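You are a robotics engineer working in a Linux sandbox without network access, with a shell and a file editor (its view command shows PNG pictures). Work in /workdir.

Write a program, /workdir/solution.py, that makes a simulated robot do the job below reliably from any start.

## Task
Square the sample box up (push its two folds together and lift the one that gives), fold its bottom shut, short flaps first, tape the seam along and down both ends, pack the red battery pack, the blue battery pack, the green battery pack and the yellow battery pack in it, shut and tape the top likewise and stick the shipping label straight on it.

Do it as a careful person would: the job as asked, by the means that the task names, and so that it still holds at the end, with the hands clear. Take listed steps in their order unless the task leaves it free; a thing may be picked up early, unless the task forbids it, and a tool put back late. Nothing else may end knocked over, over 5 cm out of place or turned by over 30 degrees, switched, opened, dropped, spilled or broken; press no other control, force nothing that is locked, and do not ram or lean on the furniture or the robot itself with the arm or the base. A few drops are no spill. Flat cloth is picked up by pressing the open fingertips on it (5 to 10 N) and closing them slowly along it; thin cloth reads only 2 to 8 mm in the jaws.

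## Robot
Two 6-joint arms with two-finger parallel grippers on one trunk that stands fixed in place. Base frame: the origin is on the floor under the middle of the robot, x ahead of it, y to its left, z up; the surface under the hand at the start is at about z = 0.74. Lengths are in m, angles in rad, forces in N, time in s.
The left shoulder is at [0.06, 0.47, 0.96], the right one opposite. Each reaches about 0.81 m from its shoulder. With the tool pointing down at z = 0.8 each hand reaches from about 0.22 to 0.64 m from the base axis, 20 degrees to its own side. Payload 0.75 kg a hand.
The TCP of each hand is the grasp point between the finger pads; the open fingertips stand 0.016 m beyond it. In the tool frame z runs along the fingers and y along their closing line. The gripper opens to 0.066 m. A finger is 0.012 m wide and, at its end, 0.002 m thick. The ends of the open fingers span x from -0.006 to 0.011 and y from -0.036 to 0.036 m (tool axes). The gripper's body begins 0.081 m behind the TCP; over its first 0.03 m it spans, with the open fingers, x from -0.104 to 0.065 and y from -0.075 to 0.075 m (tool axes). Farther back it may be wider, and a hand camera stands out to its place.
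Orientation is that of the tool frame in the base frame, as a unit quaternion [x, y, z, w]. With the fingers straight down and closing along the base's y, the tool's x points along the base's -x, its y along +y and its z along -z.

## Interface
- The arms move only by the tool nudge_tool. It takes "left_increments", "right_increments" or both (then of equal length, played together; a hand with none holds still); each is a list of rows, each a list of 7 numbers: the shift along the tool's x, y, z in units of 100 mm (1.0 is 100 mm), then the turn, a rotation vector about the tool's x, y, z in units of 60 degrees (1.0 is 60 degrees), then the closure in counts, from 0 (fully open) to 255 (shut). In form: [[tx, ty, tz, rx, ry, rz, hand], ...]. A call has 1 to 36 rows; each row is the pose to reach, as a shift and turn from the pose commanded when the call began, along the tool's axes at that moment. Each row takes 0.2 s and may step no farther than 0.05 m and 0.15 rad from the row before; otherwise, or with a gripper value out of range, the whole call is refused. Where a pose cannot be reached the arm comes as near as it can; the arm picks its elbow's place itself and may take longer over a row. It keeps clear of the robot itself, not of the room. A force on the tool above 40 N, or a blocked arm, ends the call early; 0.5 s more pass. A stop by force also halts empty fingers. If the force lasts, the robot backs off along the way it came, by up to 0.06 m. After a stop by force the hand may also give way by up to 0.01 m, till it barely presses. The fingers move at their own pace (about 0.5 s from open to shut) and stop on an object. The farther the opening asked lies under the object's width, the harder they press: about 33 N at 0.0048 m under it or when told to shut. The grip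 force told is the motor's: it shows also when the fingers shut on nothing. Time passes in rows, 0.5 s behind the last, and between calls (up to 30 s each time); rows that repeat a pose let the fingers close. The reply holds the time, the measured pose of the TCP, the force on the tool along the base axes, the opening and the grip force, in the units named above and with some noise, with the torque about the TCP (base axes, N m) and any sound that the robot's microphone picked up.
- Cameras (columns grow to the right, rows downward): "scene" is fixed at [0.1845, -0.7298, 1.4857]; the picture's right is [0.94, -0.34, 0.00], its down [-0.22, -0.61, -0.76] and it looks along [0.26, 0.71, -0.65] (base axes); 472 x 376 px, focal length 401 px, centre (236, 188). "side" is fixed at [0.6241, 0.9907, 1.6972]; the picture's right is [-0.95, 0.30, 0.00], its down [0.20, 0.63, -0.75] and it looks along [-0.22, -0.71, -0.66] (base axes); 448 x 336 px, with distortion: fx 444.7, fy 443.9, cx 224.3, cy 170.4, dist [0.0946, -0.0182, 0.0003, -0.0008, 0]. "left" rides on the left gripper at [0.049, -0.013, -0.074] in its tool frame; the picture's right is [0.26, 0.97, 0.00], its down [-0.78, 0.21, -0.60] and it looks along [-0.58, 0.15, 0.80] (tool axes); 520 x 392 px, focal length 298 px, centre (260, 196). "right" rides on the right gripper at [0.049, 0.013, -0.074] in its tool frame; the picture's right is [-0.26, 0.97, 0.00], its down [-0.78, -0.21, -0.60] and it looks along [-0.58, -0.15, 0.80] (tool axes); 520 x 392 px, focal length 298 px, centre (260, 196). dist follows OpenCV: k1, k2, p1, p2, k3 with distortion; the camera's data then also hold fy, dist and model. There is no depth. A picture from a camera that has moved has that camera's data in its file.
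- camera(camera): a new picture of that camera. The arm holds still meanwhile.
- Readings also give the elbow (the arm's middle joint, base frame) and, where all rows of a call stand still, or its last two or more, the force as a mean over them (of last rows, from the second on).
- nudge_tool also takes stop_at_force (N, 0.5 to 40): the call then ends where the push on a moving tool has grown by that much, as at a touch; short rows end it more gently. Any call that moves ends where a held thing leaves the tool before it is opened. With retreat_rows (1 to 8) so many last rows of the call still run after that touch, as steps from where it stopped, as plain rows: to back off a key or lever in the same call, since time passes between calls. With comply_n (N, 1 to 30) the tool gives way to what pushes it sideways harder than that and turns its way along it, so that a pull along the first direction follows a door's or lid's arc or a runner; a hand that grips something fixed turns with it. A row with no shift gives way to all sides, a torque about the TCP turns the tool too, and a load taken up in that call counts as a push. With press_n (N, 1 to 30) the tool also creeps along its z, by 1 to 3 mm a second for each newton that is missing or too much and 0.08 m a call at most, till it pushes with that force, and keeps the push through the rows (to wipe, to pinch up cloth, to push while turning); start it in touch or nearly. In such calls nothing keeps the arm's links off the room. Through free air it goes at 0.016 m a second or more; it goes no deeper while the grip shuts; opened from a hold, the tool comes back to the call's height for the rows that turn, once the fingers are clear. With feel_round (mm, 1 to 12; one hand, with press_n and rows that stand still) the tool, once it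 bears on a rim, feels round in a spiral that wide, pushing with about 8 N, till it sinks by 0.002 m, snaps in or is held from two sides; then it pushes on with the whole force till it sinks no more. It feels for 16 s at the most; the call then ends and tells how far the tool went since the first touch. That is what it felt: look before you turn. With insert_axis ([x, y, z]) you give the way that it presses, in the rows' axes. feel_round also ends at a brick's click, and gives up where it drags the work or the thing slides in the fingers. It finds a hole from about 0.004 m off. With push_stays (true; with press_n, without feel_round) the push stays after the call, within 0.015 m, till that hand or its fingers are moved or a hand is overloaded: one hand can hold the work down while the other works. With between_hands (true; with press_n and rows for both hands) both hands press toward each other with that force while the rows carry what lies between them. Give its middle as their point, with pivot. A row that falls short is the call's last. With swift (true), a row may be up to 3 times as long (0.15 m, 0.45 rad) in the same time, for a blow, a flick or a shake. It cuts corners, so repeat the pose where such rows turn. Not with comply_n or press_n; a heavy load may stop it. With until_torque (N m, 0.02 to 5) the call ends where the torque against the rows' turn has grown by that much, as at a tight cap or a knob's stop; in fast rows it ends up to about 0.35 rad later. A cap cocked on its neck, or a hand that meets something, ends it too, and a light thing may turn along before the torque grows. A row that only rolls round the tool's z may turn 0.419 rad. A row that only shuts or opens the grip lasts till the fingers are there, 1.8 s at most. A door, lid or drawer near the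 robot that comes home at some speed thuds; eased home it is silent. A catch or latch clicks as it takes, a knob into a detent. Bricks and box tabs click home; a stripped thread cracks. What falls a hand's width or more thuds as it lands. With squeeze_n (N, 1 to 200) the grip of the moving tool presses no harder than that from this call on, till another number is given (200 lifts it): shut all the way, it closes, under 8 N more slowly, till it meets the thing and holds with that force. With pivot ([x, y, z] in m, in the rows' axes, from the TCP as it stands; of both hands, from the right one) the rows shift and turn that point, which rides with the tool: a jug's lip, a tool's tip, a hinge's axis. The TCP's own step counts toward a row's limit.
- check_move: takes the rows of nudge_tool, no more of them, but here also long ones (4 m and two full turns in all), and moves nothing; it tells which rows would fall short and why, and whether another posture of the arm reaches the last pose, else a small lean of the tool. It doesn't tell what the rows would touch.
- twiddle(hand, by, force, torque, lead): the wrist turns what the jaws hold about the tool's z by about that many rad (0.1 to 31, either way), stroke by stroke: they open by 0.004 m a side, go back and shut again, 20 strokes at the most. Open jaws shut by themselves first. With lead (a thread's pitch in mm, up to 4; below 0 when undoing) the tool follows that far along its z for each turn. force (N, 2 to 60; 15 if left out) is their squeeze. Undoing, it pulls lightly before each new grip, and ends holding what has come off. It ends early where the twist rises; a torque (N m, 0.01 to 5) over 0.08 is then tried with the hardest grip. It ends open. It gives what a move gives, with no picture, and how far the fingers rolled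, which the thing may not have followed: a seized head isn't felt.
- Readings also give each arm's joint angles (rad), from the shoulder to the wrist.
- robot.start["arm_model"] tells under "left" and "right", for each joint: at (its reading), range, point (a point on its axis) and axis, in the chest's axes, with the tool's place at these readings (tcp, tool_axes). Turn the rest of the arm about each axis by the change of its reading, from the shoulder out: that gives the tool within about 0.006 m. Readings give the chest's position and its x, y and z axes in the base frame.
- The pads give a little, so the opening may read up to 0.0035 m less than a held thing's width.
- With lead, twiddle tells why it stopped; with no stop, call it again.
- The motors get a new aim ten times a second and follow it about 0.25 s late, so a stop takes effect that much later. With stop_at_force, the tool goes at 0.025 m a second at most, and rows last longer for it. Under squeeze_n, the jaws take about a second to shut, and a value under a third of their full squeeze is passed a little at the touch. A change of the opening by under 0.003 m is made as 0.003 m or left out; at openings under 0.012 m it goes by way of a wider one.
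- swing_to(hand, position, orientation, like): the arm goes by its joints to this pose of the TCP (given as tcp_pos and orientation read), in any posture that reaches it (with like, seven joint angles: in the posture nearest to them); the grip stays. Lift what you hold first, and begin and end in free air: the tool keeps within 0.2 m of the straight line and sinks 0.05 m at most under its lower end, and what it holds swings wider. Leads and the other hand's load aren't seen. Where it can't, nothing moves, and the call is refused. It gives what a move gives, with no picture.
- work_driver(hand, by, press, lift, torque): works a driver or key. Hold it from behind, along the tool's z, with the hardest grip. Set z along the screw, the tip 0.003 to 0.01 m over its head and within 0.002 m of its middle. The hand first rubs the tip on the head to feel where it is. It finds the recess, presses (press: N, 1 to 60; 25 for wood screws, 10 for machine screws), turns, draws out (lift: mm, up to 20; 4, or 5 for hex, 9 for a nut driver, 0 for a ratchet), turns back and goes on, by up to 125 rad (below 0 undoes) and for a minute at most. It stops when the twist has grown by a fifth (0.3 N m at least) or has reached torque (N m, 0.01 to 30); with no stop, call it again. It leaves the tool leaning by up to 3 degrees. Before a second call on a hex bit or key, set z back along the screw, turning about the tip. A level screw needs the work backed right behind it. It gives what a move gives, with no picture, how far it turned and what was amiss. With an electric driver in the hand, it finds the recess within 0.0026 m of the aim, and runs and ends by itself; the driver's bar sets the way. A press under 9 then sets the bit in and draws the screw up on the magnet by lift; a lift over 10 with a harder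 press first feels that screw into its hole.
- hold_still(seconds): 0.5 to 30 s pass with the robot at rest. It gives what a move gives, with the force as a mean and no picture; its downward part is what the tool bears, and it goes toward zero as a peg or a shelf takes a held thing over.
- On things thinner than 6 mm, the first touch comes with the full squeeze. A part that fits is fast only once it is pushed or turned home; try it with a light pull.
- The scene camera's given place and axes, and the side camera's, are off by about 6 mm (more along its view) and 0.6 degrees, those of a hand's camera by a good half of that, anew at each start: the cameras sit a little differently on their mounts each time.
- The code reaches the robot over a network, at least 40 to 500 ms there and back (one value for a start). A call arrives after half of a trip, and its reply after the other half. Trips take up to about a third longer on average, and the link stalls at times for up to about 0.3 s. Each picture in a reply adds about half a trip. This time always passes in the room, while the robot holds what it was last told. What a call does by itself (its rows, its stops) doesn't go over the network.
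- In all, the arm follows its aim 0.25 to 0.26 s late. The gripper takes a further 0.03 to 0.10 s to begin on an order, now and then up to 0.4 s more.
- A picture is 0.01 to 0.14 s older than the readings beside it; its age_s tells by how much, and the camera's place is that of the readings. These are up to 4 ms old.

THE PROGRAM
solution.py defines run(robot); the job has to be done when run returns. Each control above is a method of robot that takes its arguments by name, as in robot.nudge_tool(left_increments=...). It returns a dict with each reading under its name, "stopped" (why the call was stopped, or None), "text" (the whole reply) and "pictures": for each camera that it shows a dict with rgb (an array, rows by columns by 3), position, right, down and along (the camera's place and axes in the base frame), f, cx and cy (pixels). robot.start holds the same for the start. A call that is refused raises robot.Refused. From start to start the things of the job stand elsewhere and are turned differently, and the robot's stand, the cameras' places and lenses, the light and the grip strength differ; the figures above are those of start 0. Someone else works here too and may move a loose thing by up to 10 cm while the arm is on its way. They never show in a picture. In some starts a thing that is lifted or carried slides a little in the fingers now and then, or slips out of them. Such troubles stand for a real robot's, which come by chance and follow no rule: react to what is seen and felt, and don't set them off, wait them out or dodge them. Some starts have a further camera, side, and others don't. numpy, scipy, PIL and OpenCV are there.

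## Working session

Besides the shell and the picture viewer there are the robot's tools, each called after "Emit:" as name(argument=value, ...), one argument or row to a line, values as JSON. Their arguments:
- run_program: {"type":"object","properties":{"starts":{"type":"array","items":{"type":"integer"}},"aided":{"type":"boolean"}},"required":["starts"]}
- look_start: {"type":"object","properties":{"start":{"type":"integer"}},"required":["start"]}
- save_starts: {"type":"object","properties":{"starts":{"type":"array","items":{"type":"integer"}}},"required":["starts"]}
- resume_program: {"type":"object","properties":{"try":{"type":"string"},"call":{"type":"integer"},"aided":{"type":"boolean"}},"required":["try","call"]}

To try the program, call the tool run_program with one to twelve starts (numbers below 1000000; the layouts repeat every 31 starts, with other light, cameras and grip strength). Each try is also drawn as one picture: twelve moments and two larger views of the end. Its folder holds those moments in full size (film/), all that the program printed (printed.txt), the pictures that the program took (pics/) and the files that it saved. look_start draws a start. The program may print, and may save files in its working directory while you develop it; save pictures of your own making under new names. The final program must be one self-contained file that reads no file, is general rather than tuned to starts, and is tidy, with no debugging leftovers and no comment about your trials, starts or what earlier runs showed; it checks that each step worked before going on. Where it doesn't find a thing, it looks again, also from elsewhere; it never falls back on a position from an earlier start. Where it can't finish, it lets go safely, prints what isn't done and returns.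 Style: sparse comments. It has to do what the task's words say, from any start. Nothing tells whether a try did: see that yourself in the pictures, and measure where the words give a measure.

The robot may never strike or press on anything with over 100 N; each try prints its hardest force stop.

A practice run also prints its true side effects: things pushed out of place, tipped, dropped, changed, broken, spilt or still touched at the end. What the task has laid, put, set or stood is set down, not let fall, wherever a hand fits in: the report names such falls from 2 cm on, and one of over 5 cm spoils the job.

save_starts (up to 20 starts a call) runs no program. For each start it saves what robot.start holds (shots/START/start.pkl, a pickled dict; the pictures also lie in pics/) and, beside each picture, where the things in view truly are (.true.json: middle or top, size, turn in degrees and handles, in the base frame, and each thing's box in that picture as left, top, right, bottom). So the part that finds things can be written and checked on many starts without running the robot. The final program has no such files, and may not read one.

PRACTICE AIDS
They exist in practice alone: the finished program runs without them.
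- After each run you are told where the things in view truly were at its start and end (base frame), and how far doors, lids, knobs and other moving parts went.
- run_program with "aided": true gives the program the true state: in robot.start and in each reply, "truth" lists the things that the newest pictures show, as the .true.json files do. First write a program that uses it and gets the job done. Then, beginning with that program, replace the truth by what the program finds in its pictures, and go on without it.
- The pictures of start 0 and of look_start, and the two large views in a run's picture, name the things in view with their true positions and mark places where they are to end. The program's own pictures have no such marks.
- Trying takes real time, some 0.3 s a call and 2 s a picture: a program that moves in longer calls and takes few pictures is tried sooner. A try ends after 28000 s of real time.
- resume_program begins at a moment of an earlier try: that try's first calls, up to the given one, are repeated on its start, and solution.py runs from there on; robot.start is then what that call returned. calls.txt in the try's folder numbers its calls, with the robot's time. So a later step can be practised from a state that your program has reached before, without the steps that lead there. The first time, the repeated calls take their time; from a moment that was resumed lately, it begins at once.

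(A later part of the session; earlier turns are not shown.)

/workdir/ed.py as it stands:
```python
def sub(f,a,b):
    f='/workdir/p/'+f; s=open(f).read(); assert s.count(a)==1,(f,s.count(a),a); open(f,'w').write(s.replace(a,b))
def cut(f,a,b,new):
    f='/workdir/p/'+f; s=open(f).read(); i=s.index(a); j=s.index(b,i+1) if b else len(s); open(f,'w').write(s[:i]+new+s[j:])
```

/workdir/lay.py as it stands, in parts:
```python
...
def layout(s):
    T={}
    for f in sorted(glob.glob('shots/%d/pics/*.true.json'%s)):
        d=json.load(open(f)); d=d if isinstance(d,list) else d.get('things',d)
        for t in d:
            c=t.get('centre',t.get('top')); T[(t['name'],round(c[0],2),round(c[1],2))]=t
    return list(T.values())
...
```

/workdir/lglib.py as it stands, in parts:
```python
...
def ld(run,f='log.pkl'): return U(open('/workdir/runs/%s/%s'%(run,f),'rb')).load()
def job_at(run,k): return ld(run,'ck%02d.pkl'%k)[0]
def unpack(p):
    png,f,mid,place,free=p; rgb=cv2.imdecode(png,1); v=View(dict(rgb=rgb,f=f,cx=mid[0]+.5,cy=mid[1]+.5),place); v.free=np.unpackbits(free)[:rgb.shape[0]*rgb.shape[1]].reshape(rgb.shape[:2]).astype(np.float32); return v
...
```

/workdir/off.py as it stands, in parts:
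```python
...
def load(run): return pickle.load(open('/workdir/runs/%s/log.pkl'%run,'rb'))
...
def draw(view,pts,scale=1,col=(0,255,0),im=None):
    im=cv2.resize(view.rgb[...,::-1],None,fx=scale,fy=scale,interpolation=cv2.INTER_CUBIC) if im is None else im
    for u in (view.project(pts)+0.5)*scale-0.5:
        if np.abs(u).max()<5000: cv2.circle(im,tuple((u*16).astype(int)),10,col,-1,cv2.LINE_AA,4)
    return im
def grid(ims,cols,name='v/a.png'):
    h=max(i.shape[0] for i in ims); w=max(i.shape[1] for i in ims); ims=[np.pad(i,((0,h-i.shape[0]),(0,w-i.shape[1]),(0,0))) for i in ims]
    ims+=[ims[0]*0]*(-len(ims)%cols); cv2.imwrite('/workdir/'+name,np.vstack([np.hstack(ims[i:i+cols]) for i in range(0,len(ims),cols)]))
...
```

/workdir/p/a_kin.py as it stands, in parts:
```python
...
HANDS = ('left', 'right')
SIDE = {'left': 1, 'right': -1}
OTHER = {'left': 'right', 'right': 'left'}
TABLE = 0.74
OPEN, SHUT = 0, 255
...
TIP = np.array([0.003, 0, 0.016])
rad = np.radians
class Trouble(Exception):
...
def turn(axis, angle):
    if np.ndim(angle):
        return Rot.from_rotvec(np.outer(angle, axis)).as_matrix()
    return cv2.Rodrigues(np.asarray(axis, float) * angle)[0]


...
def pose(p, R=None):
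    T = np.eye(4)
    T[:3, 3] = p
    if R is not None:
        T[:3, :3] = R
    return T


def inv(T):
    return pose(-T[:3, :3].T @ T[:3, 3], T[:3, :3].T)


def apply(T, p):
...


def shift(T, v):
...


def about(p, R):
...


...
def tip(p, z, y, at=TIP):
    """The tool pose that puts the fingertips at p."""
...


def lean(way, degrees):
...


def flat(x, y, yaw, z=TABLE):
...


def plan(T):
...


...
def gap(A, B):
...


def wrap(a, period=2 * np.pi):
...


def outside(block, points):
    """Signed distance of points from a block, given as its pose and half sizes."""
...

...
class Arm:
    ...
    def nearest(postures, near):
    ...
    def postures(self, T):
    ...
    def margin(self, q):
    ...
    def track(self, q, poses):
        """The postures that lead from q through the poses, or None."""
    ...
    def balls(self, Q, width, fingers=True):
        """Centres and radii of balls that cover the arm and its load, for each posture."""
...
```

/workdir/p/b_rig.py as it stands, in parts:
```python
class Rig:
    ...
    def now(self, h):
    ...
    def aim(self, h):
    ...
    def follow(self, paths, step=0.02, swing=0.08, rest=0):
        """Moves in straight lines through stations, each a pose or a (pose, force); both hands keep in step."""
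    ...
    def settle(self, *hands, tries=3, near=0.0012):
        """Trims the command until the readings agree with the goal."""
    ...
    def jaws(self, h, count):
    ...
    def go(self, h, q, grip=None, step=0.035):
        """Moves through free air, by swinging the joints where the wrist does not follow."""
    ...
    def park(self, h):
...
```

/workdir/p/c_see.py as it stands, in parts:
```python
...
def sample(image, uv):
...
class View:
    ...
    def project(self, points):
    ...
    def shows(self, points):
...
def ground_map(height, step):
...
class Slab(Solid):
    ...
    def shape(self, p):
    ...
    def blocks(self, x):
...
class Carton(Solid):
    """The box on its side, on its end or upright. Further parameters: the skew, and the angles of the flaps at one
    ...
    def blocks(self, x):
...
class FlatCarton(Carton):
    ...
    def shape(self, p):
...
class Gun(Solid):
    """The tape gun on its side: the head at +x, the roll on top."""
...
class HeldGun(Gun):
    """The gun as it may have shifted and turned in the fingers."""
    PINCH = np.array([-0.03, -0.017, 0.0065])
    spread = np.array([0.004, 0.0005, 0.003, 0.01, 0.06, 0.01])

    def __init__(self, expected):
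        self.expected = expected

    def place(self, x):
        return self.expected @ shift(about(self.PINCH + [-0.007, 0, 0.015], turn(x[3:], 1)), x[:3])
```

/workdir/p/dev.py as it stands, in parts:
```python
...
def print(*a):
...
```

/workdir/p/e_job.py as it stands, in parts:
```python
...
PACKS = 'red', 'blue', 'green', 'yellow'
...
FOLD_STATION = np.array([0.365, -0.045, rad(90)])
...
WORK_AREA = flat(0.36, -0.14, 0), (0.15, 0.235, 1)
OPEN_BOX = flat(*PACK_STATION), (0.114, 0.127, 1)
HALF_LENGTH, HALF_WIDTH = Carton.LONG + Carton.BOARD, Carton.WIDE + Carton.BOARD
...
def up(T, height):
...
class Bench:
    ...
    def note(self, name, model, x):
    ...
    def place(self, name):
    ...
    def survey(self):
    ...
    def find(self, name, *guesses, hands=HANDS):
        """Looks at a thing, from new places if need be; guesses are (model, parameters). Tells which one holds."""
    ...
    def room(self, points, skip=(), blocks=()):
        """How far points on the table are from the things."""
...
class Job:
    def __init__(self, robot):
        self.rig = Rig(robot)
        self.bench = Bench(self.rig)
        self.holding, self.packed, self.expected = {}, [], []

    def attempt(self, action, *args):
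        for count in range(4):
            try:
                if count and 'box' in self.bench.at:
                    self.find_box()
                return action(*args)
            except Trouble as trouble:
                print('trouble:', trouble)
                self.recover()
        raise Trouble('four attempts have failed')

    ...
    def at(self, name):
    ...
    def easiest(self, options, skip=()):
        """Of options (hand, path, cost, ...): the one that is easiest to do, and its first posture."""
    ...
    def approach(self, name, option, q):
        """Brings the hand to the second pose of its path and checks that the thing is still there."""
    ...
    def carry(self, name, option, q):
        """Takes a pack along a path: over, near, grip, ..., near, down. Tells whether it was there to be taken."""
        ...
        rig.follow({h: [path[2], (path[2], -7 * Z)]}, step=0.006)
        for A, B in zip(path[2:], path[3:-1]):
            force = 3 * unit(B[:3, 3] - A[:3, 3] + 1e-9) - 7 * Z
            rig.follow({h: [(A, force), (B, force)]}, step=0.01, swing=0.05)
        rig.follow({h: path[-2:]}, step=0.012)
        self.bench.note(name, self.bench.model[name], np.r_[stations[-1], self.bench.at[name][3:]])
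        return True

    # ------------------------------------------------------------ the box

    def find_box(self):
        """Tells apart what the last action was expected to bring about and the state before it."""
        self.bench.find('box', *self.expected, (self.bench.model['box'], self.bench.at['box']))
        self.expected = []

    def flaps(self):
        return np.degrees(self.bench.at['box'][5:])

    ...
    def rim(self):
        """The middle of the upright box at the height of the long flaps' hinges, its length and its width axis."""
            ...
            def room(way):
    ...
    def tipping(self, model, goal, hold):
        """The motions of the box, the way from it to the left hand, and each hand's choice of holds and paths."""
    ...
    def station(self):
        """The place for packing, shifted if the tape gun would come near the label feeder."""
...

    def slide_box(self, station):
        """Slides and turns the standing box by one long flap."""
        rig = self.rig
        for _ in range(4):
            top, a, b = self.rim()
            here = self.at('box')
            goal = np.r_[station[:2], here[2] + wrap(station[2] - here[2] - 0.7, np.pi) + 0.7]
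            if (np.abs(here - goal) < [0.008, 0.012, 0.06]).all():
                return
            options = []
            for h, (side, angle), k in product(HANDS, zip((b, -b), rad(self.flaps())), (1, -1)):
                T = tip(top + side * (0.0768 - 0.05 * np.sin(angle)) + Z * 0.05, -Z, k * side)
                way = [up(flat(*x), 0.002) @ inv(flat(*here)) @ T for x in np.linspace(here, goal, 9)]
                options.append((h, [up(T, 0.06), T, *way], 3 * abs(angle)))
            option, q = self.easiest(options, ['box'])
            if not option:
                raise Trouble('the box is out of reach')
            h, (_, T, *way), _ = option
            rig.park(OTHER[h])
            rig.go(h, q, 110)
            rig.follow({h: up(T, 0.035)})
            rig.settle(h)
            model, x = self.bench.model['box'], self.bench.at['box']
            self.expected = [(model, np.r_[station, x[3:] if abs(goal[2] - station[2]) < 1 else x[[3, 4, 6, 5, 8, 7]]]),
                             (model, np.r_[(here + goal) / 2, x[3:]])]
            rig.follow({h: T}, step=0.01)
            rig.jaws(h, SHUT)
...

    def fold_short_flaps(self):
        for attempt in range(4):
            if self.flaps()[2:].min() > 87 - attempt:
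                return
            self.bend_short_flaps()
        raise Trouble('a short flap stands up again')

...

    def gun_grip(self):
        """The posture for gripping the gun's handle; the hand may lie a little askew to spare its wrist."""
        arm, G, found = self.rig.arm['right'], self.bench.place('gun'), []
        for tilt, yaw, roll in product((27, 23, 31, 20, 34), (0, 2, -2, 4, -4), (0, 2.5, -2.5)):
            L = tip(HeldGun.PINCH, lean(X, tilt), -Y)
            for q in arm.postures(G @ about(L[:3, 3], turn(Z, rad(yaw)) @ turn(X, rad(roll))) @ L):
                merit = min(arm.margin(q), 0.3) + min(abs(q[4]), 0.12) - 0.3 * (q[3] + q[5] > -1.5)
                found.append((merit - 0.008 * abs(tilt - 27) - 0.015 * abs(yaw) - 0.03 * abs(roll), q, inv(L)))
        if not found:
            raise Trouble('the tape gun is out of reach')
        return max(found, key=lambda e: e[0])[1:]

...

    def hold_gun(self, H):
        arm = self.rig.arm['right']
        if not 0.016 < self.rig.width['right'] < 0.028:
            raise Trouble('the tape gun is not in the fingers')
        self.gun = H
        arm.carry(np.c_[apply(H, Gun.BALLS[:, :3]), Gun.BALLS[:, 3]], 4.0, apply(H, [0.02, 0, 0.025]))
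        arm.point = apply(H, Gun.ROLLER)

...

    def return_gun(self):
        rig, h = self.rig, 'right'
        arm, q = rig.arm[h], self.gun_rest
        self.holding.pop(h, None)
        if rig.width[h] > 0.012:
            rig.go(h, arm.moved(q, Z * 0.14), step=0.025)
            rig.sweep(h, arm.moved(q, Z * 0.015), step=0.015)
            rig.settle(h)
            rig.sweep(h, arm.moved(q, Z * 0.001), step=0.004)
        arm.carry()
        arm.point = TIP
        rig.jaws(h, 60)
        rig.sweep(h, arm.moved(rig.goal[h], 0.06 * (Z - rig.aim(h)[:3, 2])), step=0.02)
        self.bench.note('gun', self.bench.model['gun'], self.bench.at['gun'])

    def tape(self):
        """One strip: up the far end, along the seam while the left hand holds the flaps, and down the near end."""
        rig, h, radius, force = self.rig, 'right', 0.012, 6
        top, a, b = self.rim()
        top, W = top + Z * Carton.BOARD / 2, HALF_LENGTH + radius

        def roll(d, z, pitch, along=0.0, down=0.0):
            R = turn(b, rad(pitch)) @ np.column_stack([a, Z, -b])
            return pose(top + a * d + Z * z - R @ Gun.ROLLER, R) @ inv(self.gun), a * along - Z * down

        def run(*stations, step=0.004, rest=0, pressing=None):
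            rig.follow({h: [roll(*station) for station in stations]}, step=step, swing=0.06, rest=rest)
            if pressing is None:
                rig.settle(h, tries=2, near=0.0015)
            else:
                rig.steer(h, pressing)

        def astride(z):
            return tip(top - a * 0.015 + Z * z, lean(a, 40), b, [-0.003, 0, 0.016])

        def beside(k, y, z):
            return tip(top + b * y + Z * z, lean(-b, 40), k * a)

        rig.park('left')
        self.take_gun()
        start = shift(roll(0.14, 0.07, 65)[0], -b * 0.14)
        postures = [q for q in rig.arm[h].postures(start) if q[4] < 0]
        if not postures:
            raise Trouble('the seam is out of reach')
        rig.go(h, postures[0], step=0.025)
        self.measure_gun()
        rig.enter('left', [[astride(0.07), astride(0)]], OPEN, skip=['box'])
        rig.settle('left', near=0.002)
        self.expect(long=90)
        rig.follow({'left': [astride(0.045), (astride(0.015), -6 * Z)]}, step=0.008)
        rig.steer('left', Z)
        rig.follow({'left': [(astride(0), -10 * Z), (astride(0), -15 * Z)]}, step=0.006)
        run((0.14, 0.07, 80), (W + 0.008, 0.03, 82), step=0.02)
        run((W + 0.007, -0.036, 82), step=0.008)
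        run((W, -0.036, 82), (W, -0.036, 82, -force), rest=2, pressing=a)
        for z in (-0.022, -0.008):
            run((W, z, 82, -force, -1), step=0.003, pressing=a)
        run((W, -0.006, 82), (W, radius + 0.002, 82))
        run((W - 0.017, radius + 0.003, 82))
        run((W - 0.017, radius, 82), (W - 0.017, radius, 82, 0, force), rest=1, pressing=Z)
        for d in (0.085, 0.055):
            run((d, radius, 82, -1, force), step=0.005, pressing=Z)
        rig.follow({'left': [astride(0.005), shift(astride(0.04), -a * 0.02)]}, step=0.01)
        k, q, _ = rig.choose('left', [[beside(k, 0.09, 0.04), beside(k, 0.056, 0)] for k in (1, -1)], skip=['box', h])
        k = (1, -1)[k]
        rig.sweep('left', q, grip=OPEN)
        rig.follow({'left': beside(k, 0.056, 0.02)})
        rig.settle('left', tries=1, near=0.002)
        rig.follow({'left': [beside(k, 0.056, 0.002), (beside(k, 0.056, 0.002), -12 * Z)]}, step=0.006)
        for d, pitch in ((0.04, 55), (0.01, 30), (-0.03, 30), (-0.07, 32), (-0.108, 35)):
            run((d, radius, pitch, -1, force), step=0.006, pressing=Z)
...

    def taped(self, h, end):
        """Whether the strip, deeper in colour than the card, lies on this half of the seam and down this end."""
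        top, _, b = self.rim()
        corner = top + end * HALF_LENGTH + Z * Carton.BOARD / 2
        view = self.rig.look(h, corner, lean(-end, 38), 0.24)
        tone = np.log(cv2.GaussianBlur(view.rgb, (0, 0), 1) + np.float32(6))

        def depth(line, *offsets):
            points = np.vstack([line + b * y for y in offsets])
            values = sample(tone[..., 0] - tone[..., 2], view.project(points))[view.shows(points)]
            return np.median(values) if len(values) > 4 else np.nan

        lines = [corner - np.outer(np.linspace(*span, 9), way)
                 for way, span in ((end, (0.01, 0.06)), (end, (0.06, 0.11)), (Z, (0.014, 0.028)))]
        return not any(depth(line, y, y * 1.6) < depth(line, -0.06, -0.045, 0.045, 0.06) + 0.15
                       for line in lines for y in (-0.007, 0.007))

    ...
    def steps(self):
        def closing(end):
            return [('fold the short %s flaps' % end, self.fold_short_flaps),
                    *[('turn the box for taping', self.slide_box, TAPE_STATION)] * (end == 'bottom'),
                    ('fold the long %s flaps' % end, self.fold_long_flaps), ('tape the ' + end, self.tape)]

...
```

```bash
cd /workdir && cat > t33.py <<'E'
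exec(open('lglib.py').read())
ims=[]
for run in sys.argv[1:]:
    L,F=ld(run); fs=[f for f in F if f['name']=='taped']
    for f in fs[:2]:
        v=unpack(f['views'][0][0]); x=f['at']['box']; B=Carton('upright',90 if abs(x[5]-1.5)<1 and f['n']>800 else 0).place(x); top=B[:3,3]+Z*Carton.RIM; a,b=B[:3,0],B[:3,1]
        end=a*np.sign((v.place[:3,3]-top)@a); corner=top+end*HALF_LENGTH+Z*Carton.BOARD/2
        tone=np.log(cv2.GaussianBlur(v.rgb,(0,0),1)+np.float32(6))
        def depth(line,*offsets):
            points=np.vstack([line+b*y for y in offsets]); values=sample(tone[...,0]-tone[...,2],v.project(points))[v.shows(points)]
            return np.median(values) if len(values)>4 else np.nan
        lines=[corner-np.outer(np.linspace(*span,9),way) for way,span in ((end,(0.01,0.06)),(end,(0.06,0.11)),(Z,(0.014,0.028)))]
        print(run,f['n'],end.round(),[np.round([depth(l,-0.007,-0.0112),depth(l,0.007,0.0112),depth(l,-0.06,-0.045,0.045,0.06)],2).tolist() for l in lines])
        ims.append(draw(v,np.vstack([l+b*y for l in lines for y in (-0.06,-0.045,-0.0112,-0.007,0.007,0.0112,0.045,0.06)]),1))
grid(ims,3)
E
python3 t33.py 051_start0 051_start6 051_start7 051_start11 051_start12
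```

```text
051_start0 393 [-1.  0. -0.] [[0.6200000047683716, 0.5400000214576721, 0.5699999928474426], [0.9300000071525574, 0.9200000166893005, 0.5699999928474426], [1.4500000476837158, 1.5399999618530273, 0.5799999833106995]]
051_start6 405 [-1.  0. -0.] [[0.5199999809265137, 0.49000000953674316, 0.6200000047683716], [0.8199999928474426, 0.8199999928474426, 0.6299999952316284], [1.5, 1.5700000524520874, 0.6800000071525574]]
051_start7 493 [-1.  0. -0.] [[0.4699999988079071, 0.4300000071525574, 0.5600000023841858], [0.75, 0.75, 0.5600000023841858], [1.409999966621399, 1.5199999809265137, 0.550000011920929]]
051_start11 378 [-1.  0. -0.] [[0.6800000071525574, 0.6200000047683716, 0.6200000047683716], [1.0099999904632568, 1.0, 0.6299999952316284], [1.5499999523162842, 1.600000023841858, 0.6200000047683716]]
051_start12 428 [-1.  0. -0.] [[0.6000000238418579, 0.5699999928474426, 0.6100000143051147], [0.8999999761581421, 0.8899999856948853, 0.6100000143051147], [1.4800000190734863, 1.5499999523162842, 0.6299999952316284]]
051_start12 628 [-1.  0. -0.] [[0.6100000143051147, 0.5699999928474426, 0.6100000143051147], [0.8999999761581421, 0.8999999761581421, 0.6100000143051147], [1.4299999475479126, 1.5299999713897705, 0.6299999952316284]]
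```

View /workdir/v/a.png

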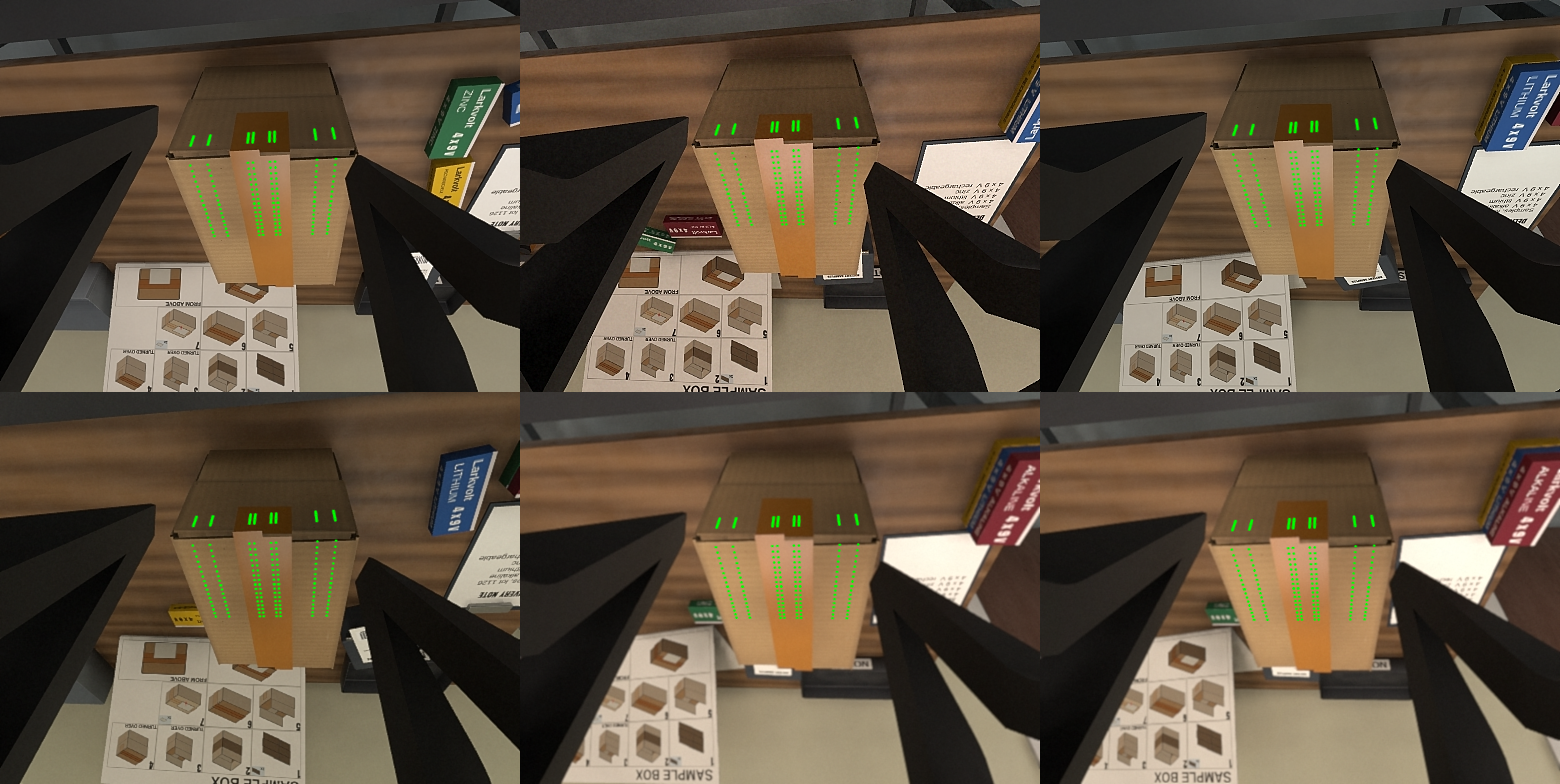

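```bash
cd /workdir && cat > e.py <<'E'
exec(open('lglib.py').read())
job=job_at('051_start1',5); rig=job.rig
for dy in (0,-0.06):
    model=Carton('upright'); goal=np.r_[FOLD_STATION+Y*dy,np.zeros(6)]
    motions,n,holds,paths=job.tipping(model,goal,np.zeros(3))
    for h in HANDS:
        arm=rig.arm[h]
        for k,path in enumerate(paths[h]):
            for q in arm.postures(path[0]):
                Q=arm.track(q,path)
                if Q is None: continue
                c,r=arm.balls(Q,rig.width[h],False)
                print(dy,h,k,'air %.3f'%rig.room(h,Q[0],skip=[OTHER[h]])[0],{n:(round(float(min((outside(b,c)-r).min() for b in bl)),3)) for n,bl in rig.blocks.items() if bl and n!='box' and min((outside(b,c)-r).min() for b in bl)<0.015}, 'table %.3f'%(c[...,2]-r-TABLE-0.01).min())
job=job_at('051_start10',1); b=job.bench
G=ground_map(TABLE,0.005); im=np.zeros(G.shape[:2]+(3,),np.uint8); im[b.bare>0]=(90,90,90)
for n,c in zip(('box','gun','label')+PACKS,((0,120,200),(0,0,150),(255,255,255),(0,0,255),(255,0,0),(0,255,0),(0,255,255))):
    for bl in job.rig.blocks[n]: im[outside((bl[0],np.array(bl[1])+[0,0,1]),G)<0]=c
for A in (WORK_AREA,OPEN_BOX): im[np.abs(outside(A,G))<0.003]=(255,0,255)
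cv2.imwrite('v/a.png',np.hstack([cv2.resize(im[::-1,::-1],None,fx=3,fy=3,interpolation=0),cv2.resize(cv2.imread('runs/051_start10/film/00_0s.png'),(520,390))]))
E
python3 e.py
```

```text
0 left 0 air 0.033 {'platform': -0.027} table 0.018
0 left 2 air 0.034 {'platform': -0.014} table 0.025
0 left 4 air 0.037 {'platform': -0.014} table 0.030
0 left 4 air 0.037 {'platform': -0.014} table 0.030
0 left 5 air 0.036 {'platform': -0.014} table 0.028
0 left 5 air 0.036 {'platform': -0.014} table 0.028
0 right 0 air 0.040 {} table 0.016
0 right 1 air 0.040 {} table 0.018
0 right 2 air 0.040 {} table 0.022
0 right 3 air 0.040 {} table 0.025
0 right 4 air 0.040 {} table 0.028
0 right 5 air 0.040 {} table 0.030
-0.06 left 0 air 0.033 {'platform': -0.027} table 0.018
-0.06 left 2 air 0.034 {'platform': -0.014} table 0.025
-0.06 left 4 air 0.037 {'platform': -0.014} table 0.030
-0.06 left 4 air 0.037 {'platform': -0.014} table 0.030
-0.06 left 5 air 0.036 {'platform': -0.014} table 0.028
-0.06 left 5 air 0.036 {'platform': -0.014} table 0.028
-0.06 right 0 air 0.040 {} table 0.016
-0.06 right 1 air 0.040 {} table 0.018
-0.06 right 2 air 0.040 {} table 0.022
-0.06 right 3 air 0.040 {} table 0.025
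-0.06 right 4 air 0.040 {} table 0.028
-0.06 right 5 air 0.040 {} table 0.030
```

View /workdir/v/a.png

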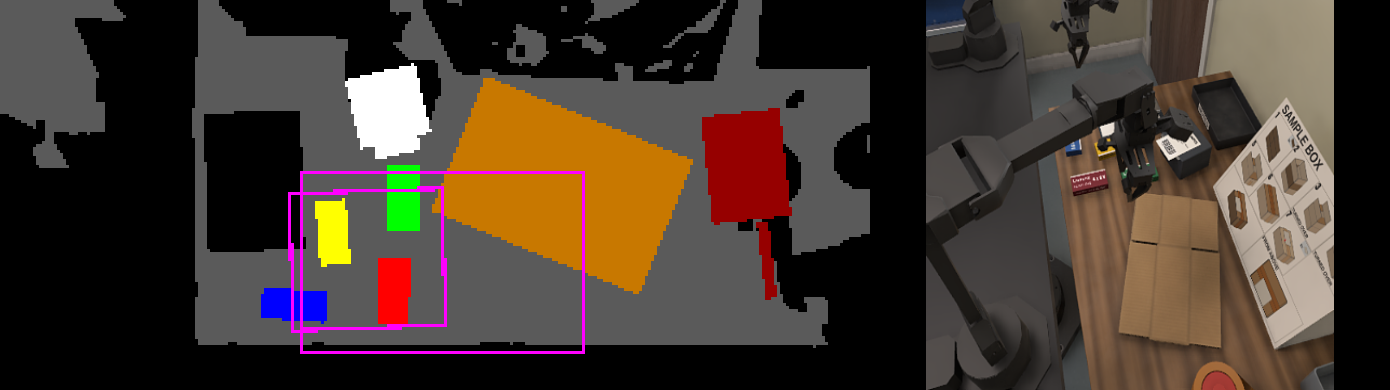

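```bash
cd /workdir && cat lay.py | head -12; cat > e.py <<'E'
exec(open('lglib.py').read()); exec(open('lay.py').read().split("if __name__")[0])
for S in range(31):
    g=[t for t in layout(S) if t['name']=='red tape gun']; x=None
    if g: x=[*g[0]['centre'][:2],g[0]['yaw']]
    fs=[f for f in sorted(glob.glob('runs/*_start*/survey.pkl')) if int(f.split('start')[1].split('/')[0])%31==S]
    if fs:
        t=[t for t in pickle.load(open(fs[-1],'rb'))[3] if t['name']=='red tape gun']
        if t: x=[*t[0]['centre'][:2],t[0]['yaw']]
    if x:
        w=apply(flat(x[0],x[1],rad(x[2])),[-0.19,-0.017,0]); print(S,x,'psi0 %.0f'%(x[2]-np.degrees(np.arctan2(w[1]+0.47,w[0]-0.06))),'survey' if fs else '')
E
python3 e.py
```

```text
import json,glob,numpy as np,cv2
def layout(s):
    T={}
    for f in sorted(glob.glob('shots/%d/pics/*.true.json'%s)):
        d=json.load(open(f)); d=d if isinstance(d,list) else d.get('things',d)
        for t in d:
            c=t.get('centre',t.get('top')); T[(t['name'],round(c[0],2),round(c[1],2))]=t
    return list(T.values())
def rect(t):
    c=np.array(t.get('centre',t.get('top')))[:2]; a=np.radians(t.get('yaw',0)); s=np.array(t['size'][:2])/2
    R=np.array([[np.cos(a),-np.sin(a)],[np.sin(a),np.cos(a)]]); return c+(np.array([[1,1],[1,-1],[-1,-1],[-1,1]])*s)@R.T
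if __name__=='__main__':
0 [0.44, -0.45, 6.0] psi0 11 survey
1 [0.418, -0.509, 7.0] psi0 32 survey
2 [0.503, -0.414, 19.0] psi0 24 survey
3 [0.451, -0.532, 8.0] psi0 35 survey
4 [0.483, -0.575, 5.0] psi0 35 survey
5 [0.476, -0.452, -3.0] psi0 -6 survey
6 [0.434, -0.602, 10.0] psi0 54 survey
7 [0.455, -0.505, 21.0] psi0 49 survey
8 [0.444, -0.496, 10.0] psi0 31 survey
9 [0.494, -0.496, 10.0] psi0 27 survey
10 [0.457, -0.65, 6.0] psi0 52 survey
11 [0.438, -0.529, -7.0] psi0 9 survey
12 [0.414, -0.662, 6.0] psi0 60 survey
```

```bash
cd /workdir && ls runs/051_start11/film runs/051_start0/film | tr '\n' ' '; python3 tools.py v/a.png 3 1.1 runs/051_start11/film/11_* runs/051_start11/pics/$(ls runs/051_start11/pics | grep right.png | sed -n 9p) runs/051_start11/pics/$(ls runs/051_start11/pics | grep right.png | sed -n 10p) runs/051_start12/pics/$(ls runs/051_start12/pics | grep right.png | sed -n 2p) runs/051_start12/pics/$(ls runs/051_start12/pics | grep right.png | sed -n 3p) runs/051_start12/pics/$(ls runs/051_start12/pics | grep right.png | sed -n 11p); python3 - <<'E'
exec(open('/workdir/lglib.py').read())
L,F=ld('051_start11')
print([t for t in L[-3]['reply']['truth'] if 'gun' in t['name']])
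E
```

```text
runs/051_start0/film: 00_0s.png 01_47s.png 02_84s.png 03_149s.png 04_268s.png 05_380s.png 06_594s.png 07_772s.png 08_953s.png 09_1175s.png 10_1378s.png 11_1618s.png  runs/051_start11/film: 00_0s.png 01_39s.png 02_78s.png 03_107s.png 04_187s.png 05_265s.png 06_379s.png 07_549s.png 08_773s.png 09_918s.png 10_1085s.png 11_1263s.png []
```

View /workdir/v/a.png

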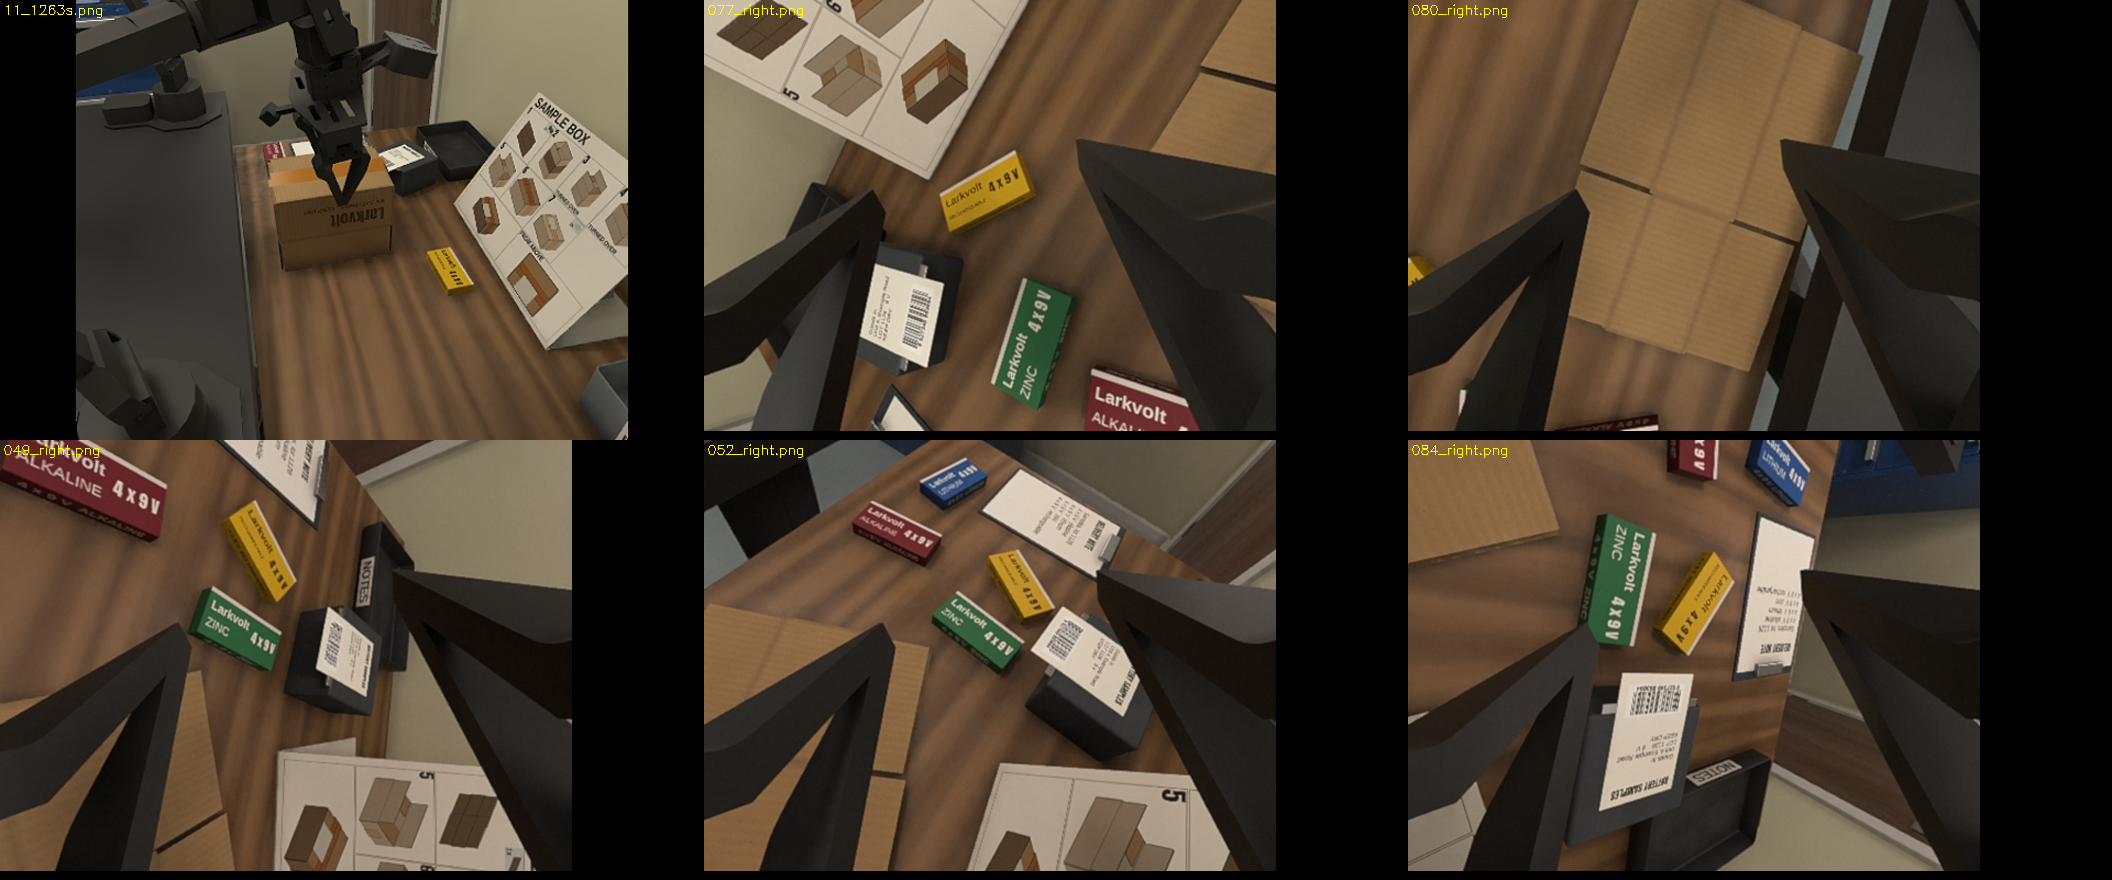

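```bash
cd /workdir && cp -r p src/p_051 && cat > e.py <<'E'
from ed import *
cut('e_job.py',"    def gun_grip(self):","    def hold_gun(self, H):",'''    def find_gun(self):
        """Its home goes along with it if someone else has moved it."""
        before = self.at('gun')
        self.bench.find('gun', hands=['right'])
        if not self.gun_handled:
            self.gun_home = (before if self.gun_home is None else self.gun_home) + self.at('gun') - before
        self.gun_handled = False

    def gun_off(self, x):
        return gap(flat(*x), flat(*self.at('gun')))

    @staticmethod
    def gun_way(x, H):
        """Tool poses that lift the gun from x and roll it upright, low over the table."""
        G, aside = flat(*x), Y * np.clip(-0.42 - x[1], 0, 0.15)
        return [shift(G @ about(HeldGun.PINCH, turn(X, share * np.pi / 2)), Z * z + aside * share) @ inv(H)
                for z, share in ((0, 0), (0.02, 0), (0.035, 0.15), (0.05, 0.3), (0.08, 0.65), (0.11, 1))]

    def handy(self, x, limit):
        """The nearest place, turned from x by up to the limit, from which the wrist can roll the gun upright."""
        arm = self.rig.arm['right']
        for angle in rad(np.arange(0, limit + 1, 3)):
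            turned = plan(flat(*x) @ about(HeldGun.PINCH, turn(Z, angle)))
            way = self.gun_way(turned, HeldGun.GRIPPED)
            for q in arm.postures(way[0]):
                Q = arm.track(q, way)
                if Q is not None and q[3] > 0 and q[4] > 0.2 and arm.margin(Q) > 0.15:
                    return turned, q
        return None, None

    def slide_gun(self, goal):
        if goal is None:
            raise Trouble('the tape gun is out of reach')
        G, here = self.bench.place('gun'), self.at('gun')
        holds = [(G @ tip(HeldGun.PINCH + [-0.015, 0, 0.005], lean(X, tilt), k * Y), abs(tilt) / 20)
                 for tilt, k in product((0, 12, 25), (1, -1))]
        self.gun_handled = True
        self.slide('gun', holds, here + [*(goal - here)[:2], wrap(goal[2] - here[2])], 50)
        self.bench.note('gun', self.bench.model['gun'], np.r_[goal, 0])

    def take_gun(self):
        rig, h = self.rig, 'right'
        for _ in range(4):
            self.find_gun()
            x, q = self.handy(self.at('gun'), 9)
            if q is None or self.gun_off(self.gun_home)[0] > 0.05:
                self.slide_gun(self.handy(self.gun_home, 60)[0])
                continue
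            way = self.gun_way(x, HeldGun.GRIPPED)
            over, near = (shift(way[0], Z * z - 0.03 * way[0][:3, 2]) for z in (0.085, 0.04))
            if self.approach('gun', (h, [over, near]), rig.arm[h].nearest(rig.arm[h].postures(over), q)):
                break
        else:
            raise Trouble('the tape gun is not where it was seen')
        rig.jaws(h, 50)
        rig.follow({h: way[0]}, step=0.008)
        rig.settle(h)
        self.gun_handled, self.holding[h] = True, self.return_gun
        self.bench.note('gun', self.bench.model['gun'], np.r_[x, 0])
        rig.jaws(h, SHUT)
        self.hold_gun(HeldGun.GRIPPED)
        rig.blocks['gun'] = []
        rig.follow({h: way[1:]}, step=0.01)
        self.gun_rest = rig.goal[h]

''')
cut('e_job.py',"    def return_gun(self):","        def roll(d, z, pitch",'''    def return_gun(self):
        rig, h = self.rig, 'right'
        arm, way = rig.arm[h], self.gun_way(self.at('gun'), self.gun)
        if rig.width[h] > 0.012:
            if gap(rig.aim(h), way[-1])[0] > 0.2:
                rig.go(h, arm.nearest(arm.postures(way[-1]), self.gun_rest), step=0.025)
            rig.follow({h: way[-2:0:-1]}, step=0.01)
            rig.settle(h)
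            rig.follow({h: way[0]}, step=0.004, rest=1)
        else:
            self.bench.note('gun', self.bench.model['gun'], np.r_[apply(rig.now(h), self.gun[:3, 3])[:2], self.at('gun')[2], 0])
        self.holding.pop(h, None)
        arm.carry()
        arm.point = TIP
        rig.jaws(h, 50)
        rig.follow({h: shift(rig.aim(h), 0.085 * Z - 0.03 * rig.aim(h)[:3, 2])})
        self.bench.note('gun', self.bench.model['gun'], self.bench.at['gun'])

    def stow_gun(self):
        for _ in range(4):
            self.find_gun()
            if (self.gun_off(self.gun_home) < [0.03, rad(20)]).all():
                return
            self.slide_gun(self.gun_home)
        raise Trouble('the tape gun is not back in its place')

    def sealed(self):
        return self.flaps()[:2].min() > 62 and all(self.taped(h, -k * self.rim()[1]) for h, k in SIDE.items())

    def tape(self):
        if not self.sealed():
            self.lay_strip()
            self.find_box()
            if not self.sealed():
                raise Trouble('the tape does not hold the seam and both ends')
        self.bench.at['box'][5:] = np.pi / 2

    def lay_strip(self):
        """Up the far end, along the seam while the left hand holds the flaps, and down the near end."""
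        rig, h, radius, force = self.rig, 'right', 0.012, 6
        top, a, b = self.rim()
        top, W = top + Z * Carton.BOARD / 2, HALF_LENGTH + radius

''')
sub('e_job.py','''        start = shift(roll(0.14, 0.07, 65)[0], -b * 0.14)
        postures = [q for q in rig.arm[h].postures(start) if q[4] < 0]''','''        start = shift(roll(0.13, 0.06, 60)[0], -b * 0.15)
        postures = [q for q in rig.arm[h].postures(start) if q[4] > 0]''')
cut('e_job.py',"        run((0.14, 0.07, 80)","        rig.follow({'left': [astride(0.005)",'''        run((0.14, 0.055, 68), (W + 0.01, 0.025, 74), step=0.02)
        run((W + 0.008, -0.01, 78), (W + 0.007, -0.036, 82), step=0.008)
        run((W, -0.036, 82), (W, -0.036, 82, -force), rest=2, pressing=a)
        for z, pitch in ((-0.022, 81), (-0.008, 78)):
            run((W, z, pitch, -force, -1), step=0.003, pressing=a)
        run((W, -0.006, 78), (W, radius + 0.002, 75))
        run((W - 0.017, radius + 0.003, 75))
        run((W - 0.017, radius, 75), (W - 0.017, radius, 75, 0, force), rest=1, pressing=Z)
        for d in (0.085, 0.055):
            run((d, radius, 78, -1, force), step=0.005, pressing=Z)
''')
cut('e_job.py',"""        self.find_box()
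        if self.flaps()[:2].min() < 70""","    def taped(","\n")
sub('e_job.py','''lies on this half of the seam and down this end."""''','''lies down this end and, clear of glare, on the seam beyond."""''')
sub('e_job.py',"((end, (0.01, 0.06)), (end, (0.06, 0.11)), (Z, (0.014, 0.028)))","((end, (0.1, 0.16)), (end, (0.16, 0.21)), (Z, (0.014, 0.028)))")
sub('e_job.py',"('tape the ' + end, self.tape)]","('tape the ' + end, self.tape),\n                    ('put the tape gun back', self.stow_gun)]")
sub('e_job.py',"        self.holding, self.packed, self.expected = {}, [], []\n","        self.holding, self.packed, self.expected = {}, [], []\n        self.gun_home, self.gun_handled = None, False\n")
sub('c_see.py',"    spread = np.array([0.004, 0.0005, 0.003, 0.01, 0.06, 0.01])","    GRIPPED = inv(tip(PINCH, lean(X, 44), -Y))\n    spread = np.array([0.004, 0.0005, 0.003, 0.01, 0.06, 0.01])")
sub('c_see.py',"self.PINCH + [-0.007, 0, 0.015]","self.PINCH + [-0.011, 0, 0.012]")
cut('e_job.py',"    def slide_box(self, station):","    def fold_short_flaps(self):",'''    def slide_box(self, station):
        """Slides and turns the standing box by one long flap."""
        for _ in range(4):
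            top, a, b = self.rim()
            here, model, x = self.at('box'), self.bench.model['box'], self.bench.at['box']
            goal = np.r_[station[:2], here[2] + wrap(station[2] - here[2] - 0.7, np.pi) + 0.7]
            if (np.abs(here - goal) < [0.008, 0.012, 0.06]).all():
                return
            holds = []
            for (side, angle), k in product(zip((b, -b), rad(self.flaps())), (1, -1)):
                way = Z * np.cos(angle) - side * np.sin(angle)
                holds.append((tip(top + side * 0.0768 + way * 0.05, -way, k * side), 3 * abs(angle)))
            self.expected = [(model, np.r_[station, x[3:] if abs(goal[2] - station[2]) < 1 else x[[3, 4, 6, 5, 8, 7]]]),
                             (model, np.r_[(here + goal) / 2, x[3:]])]
            self.slide('box', holds, goal, 110)
            self.find_box()
        raise Trouble('the box does not come to its place')

''')
sub('e_job.py',"    # ------------------------------------------------------------ the box\n",'''    def slide(self, name, holds, goal, opening):
        """Slides a thing over the table by the easiest of the holds, each a tool pose and a cost."""
        rig, here, options = self.rig, self.at(name), []
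        for h, (T, cost) in product(HANDS, holds):
            way = [up(flat(*x), 0.002) @ inv(flat(*here)) @ T for x in np.linspace(here, goal, 9)]
            options.append((h, [T @ pose(-0.07 * Z), T, *way], cost))
        option, q = self.easiest(options, [name])
        if not option:
            raise Trouble('the %s is out of reach' % name)
        h, (_, T, *way), _ = option
        rig.park(OTHER[h])
        rig.go(h, q, opening)
        rig.follow({h: T @ pose(-0.04 * Z)})
        rig.settle(h)
        rig.follow({h: T}, step=0.01)
        rig.jaws(h, SHUT)
        rig.follow({h: way}, step=0.008, swing=0.06)
        rig.settle(h, tries=1)
        rig.jaws(h, opening)
        rig.follow({h: way[-1] @ pose(-0.07 * Z)})

    # ------------------------------------------------------------ the box
''')
E
python3 e.py && cat > t34.py <<'E'
exec(open('lglib.py').read())
job=job_at('051_start7',9); rig=job.rig; arm=rig.arm['right']; W=HALF_LENGTH+0.012
S=[(0.14,0.055,68),(W+0.01,0.025,74),(W+0.008,-0.01,78),(W+0.007,-0.036,82),(W,-0.022,81),(W,-0.008,78),(W,0.014,75),(W-0.017,0.015,75),(0.085,0.012,78),(0.055,0.012,78),(0.04,0.012,55),(0.01,0.012,30),(-0.03,0.012,30),(-0.07,0.012,32),(-0.108,0.012,35),(-W,0.012,35),(-W,-0.045,35),(-W-0.012,0.085,35)]
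def scan(cx,cy,yaw,tilt,h):
    gun=inv(tip(HeldGun.PINCH,lean(X,tilt),-Y)); top=np.array([cx,cy,TABLE+h]); a,b=turn(Z,rad(yaw))@X,turn(Z,rad(yaw))@Y
    def roll(d,z,pitch):
        R=turn(b,rad(pitch))@np.column_stack([a,Z,-b]); return pose(top+a*d+Z*z-R@Gun.ROLLER,R)@inv(gun)
    P=[roll(*(np.array(A)*(1-t)+np.array(B)*t)) for A,B in zip(S,S[1:]) for t in np.linspace(0,1,8)]
    q=[q for q in arm.postures(P[0]) if q[4]>0]; Q=arm.track(q[0],P) if q else None
    return '     -     ' if Q is None else '%.2f %.2f  '%(Q[:,2].min(),Q[:,4].min())
for h in (0.168,0.095):
  for yaw in (0,6,-6):
    print('height',h,'yaw',yaw,'(min q3, min q5) for tilt 42 | 50')
    for cx in (0.345,0.362,0.38): print(cx,'|'.join(''.join(scan(cx,cy,yaw,t,h) for cy in (-0.09,-0.065,-0.04,-0.015,0.01,0.03)) for t in (42,50)))
E
python3 t34.py
```

```text
height 0.168 yaw 0 (min q3, min q5) for tilt 42 | 50
0.345 1.25 0.19  1.17 0.21  1.07 0.24  0.96 0.26  0.82 0.29  0.67 0.31  |1.13 0.42  1.03 0.44  0.91 0.46  0.76 0.48  0.54 0.51       -     
0.362 1.16 0.16  1.07 0.18  0.97 0.20  0.84 0.23  0.67 0.26  0.45 0.28  |1.03 0.38  0.92 0.40  0.79 0.42  0.60 0.45       -          -     
0.38 1.05 0.12  0.96 0.15  0.84 0.17  0.68 0.20  0.42 0.23       -     |0.91 0.34  0.79 0.37  0.61 0.39       -          -          -     
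height 0.168 yaw 6 (min q3, min q5) for tilt 42 | 50
0.345 1.14 0.07  1.04 0.10  0.93 0.12  0.79 0.15  0.59 0.17       -     |1.01 0.31  0.90 0.33  0.75 0.35  0.53 0.37       -          -     
0.362 1.03 0.05  0.93 0.06  0.80 0.08  0.62 0.11       -          -     |0.90 0.26  0.77 0.29  0.58 0.31       -          -          -     
0.38 0.91 -0.78  0.79 -0.75  0.62 0.05       -          -          -     |0.75 0.22  0.58 0.25       -          -          -          -     
height 0.168 yaw -6 (min q3, min q5) for tilt 42 | 50
0.345 1.35 0.29  1.28 0.32  1.19 0.34  1.09 0.36  0.97 0.39  0.85 0.42  |1.22 0.51  1.14 0.53  1.03 0.56  0.91 0.58  0.75 0.61  0.56 0.64  
0.362 1.28 0.26  1.20 0.28  1.11 0.31  1.00 0.34  0.87 0.37  0.74 0.39  |1.15 0.48  1.05 0.50  0.94 0.53  0.80 0.56  0.60 0.59       -     
0.38 1.18 0.23  1.10 0.26  1.00 0.28  0.88 0.31  0.73 0.35  0.56 0.37  |1.04 0.45  0.94 0.48  0.81 0.50  0.64 0.53       -          -     
height 0.095 yaw 0 (min q3, min q5) for tilt 42 | 50
0.345 1.42 -0.95  1.35 -0.92  1.26 0.05  1.17 0.08  1.05 0.11  0.95 0.14  |1.33 0.22  1.25 0.24  1.15 0.27  1.03 0.30  0.90 0.34  0.76 0.36  
0.362 1.34 -0.91  1.26 -0.89  1.17 -0.87  1.07 0.07  0.95 0.10  0.82 0.13  |1.25 0.19  1.16 0.22  1.05 0.25  0.93 0.28  0.77 0.32  0.59 0.35  
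0.38      -     1.17 -0.86  1.07 -0.83  0.95 0.04  0.81 0.08  0.66 0.10  |1.15 0.16  1.05 0.19  0.93 0.22  0.79 0.26  0.58 0.29       -     
height 0.095 yaw 6 (min q3, min q5) for tilt 42 | 50
0.345      -          -          -     1.03 -0.82  0.89 0.01  0.76 0.03  |1.23 0.11  1.14 0.14  1.03 0.17  0.89 0.20  0.71 0.23  0.50 0.26  
0.362      -          -          -     0.92 -0.80  0.76 -0.77  0.58 -0.75  |1.14 0.09  1.04 0.11  0.91 0.14  0.76 0.17  0.52 0.21       -     
0.38      -          -          -          -     0.56 -0.74       -     |1.03 0.05  0.91 0.09  0.77 0.12  0.56 0.15       -          -     
height 0.095 yaw -6 (min q3, min q5) for tilt 42 | 50
0.345 1.52 0.09  1.45 0.11  1.38 0.14  1.29 0.17  1.19 0.21  1.10 0.24  |1.43 0.31  1.35 0.34  1.26 0.37  1.16 0.40  1.04 0.43  0.93 0.46  
0.362 1.45 0.06  1.38 0.10  1.30 0.13  1.20 0.16  1.10 0.20  1.00 0.23  |1.35 0.29  1.27 0.32  1.17 0.35  1.06 0.38  0.94 0.42  0.81 0.45  
0.38 1.36 0.03  1.29 0.07  1.20 0.10  1.10 0.14  0.99 0.18  0.88 0.21  |1.26 0.26  1.17 0.29  1.07 0.33  0.95 0.36  0.80 0.40  0.65 0.43  
```

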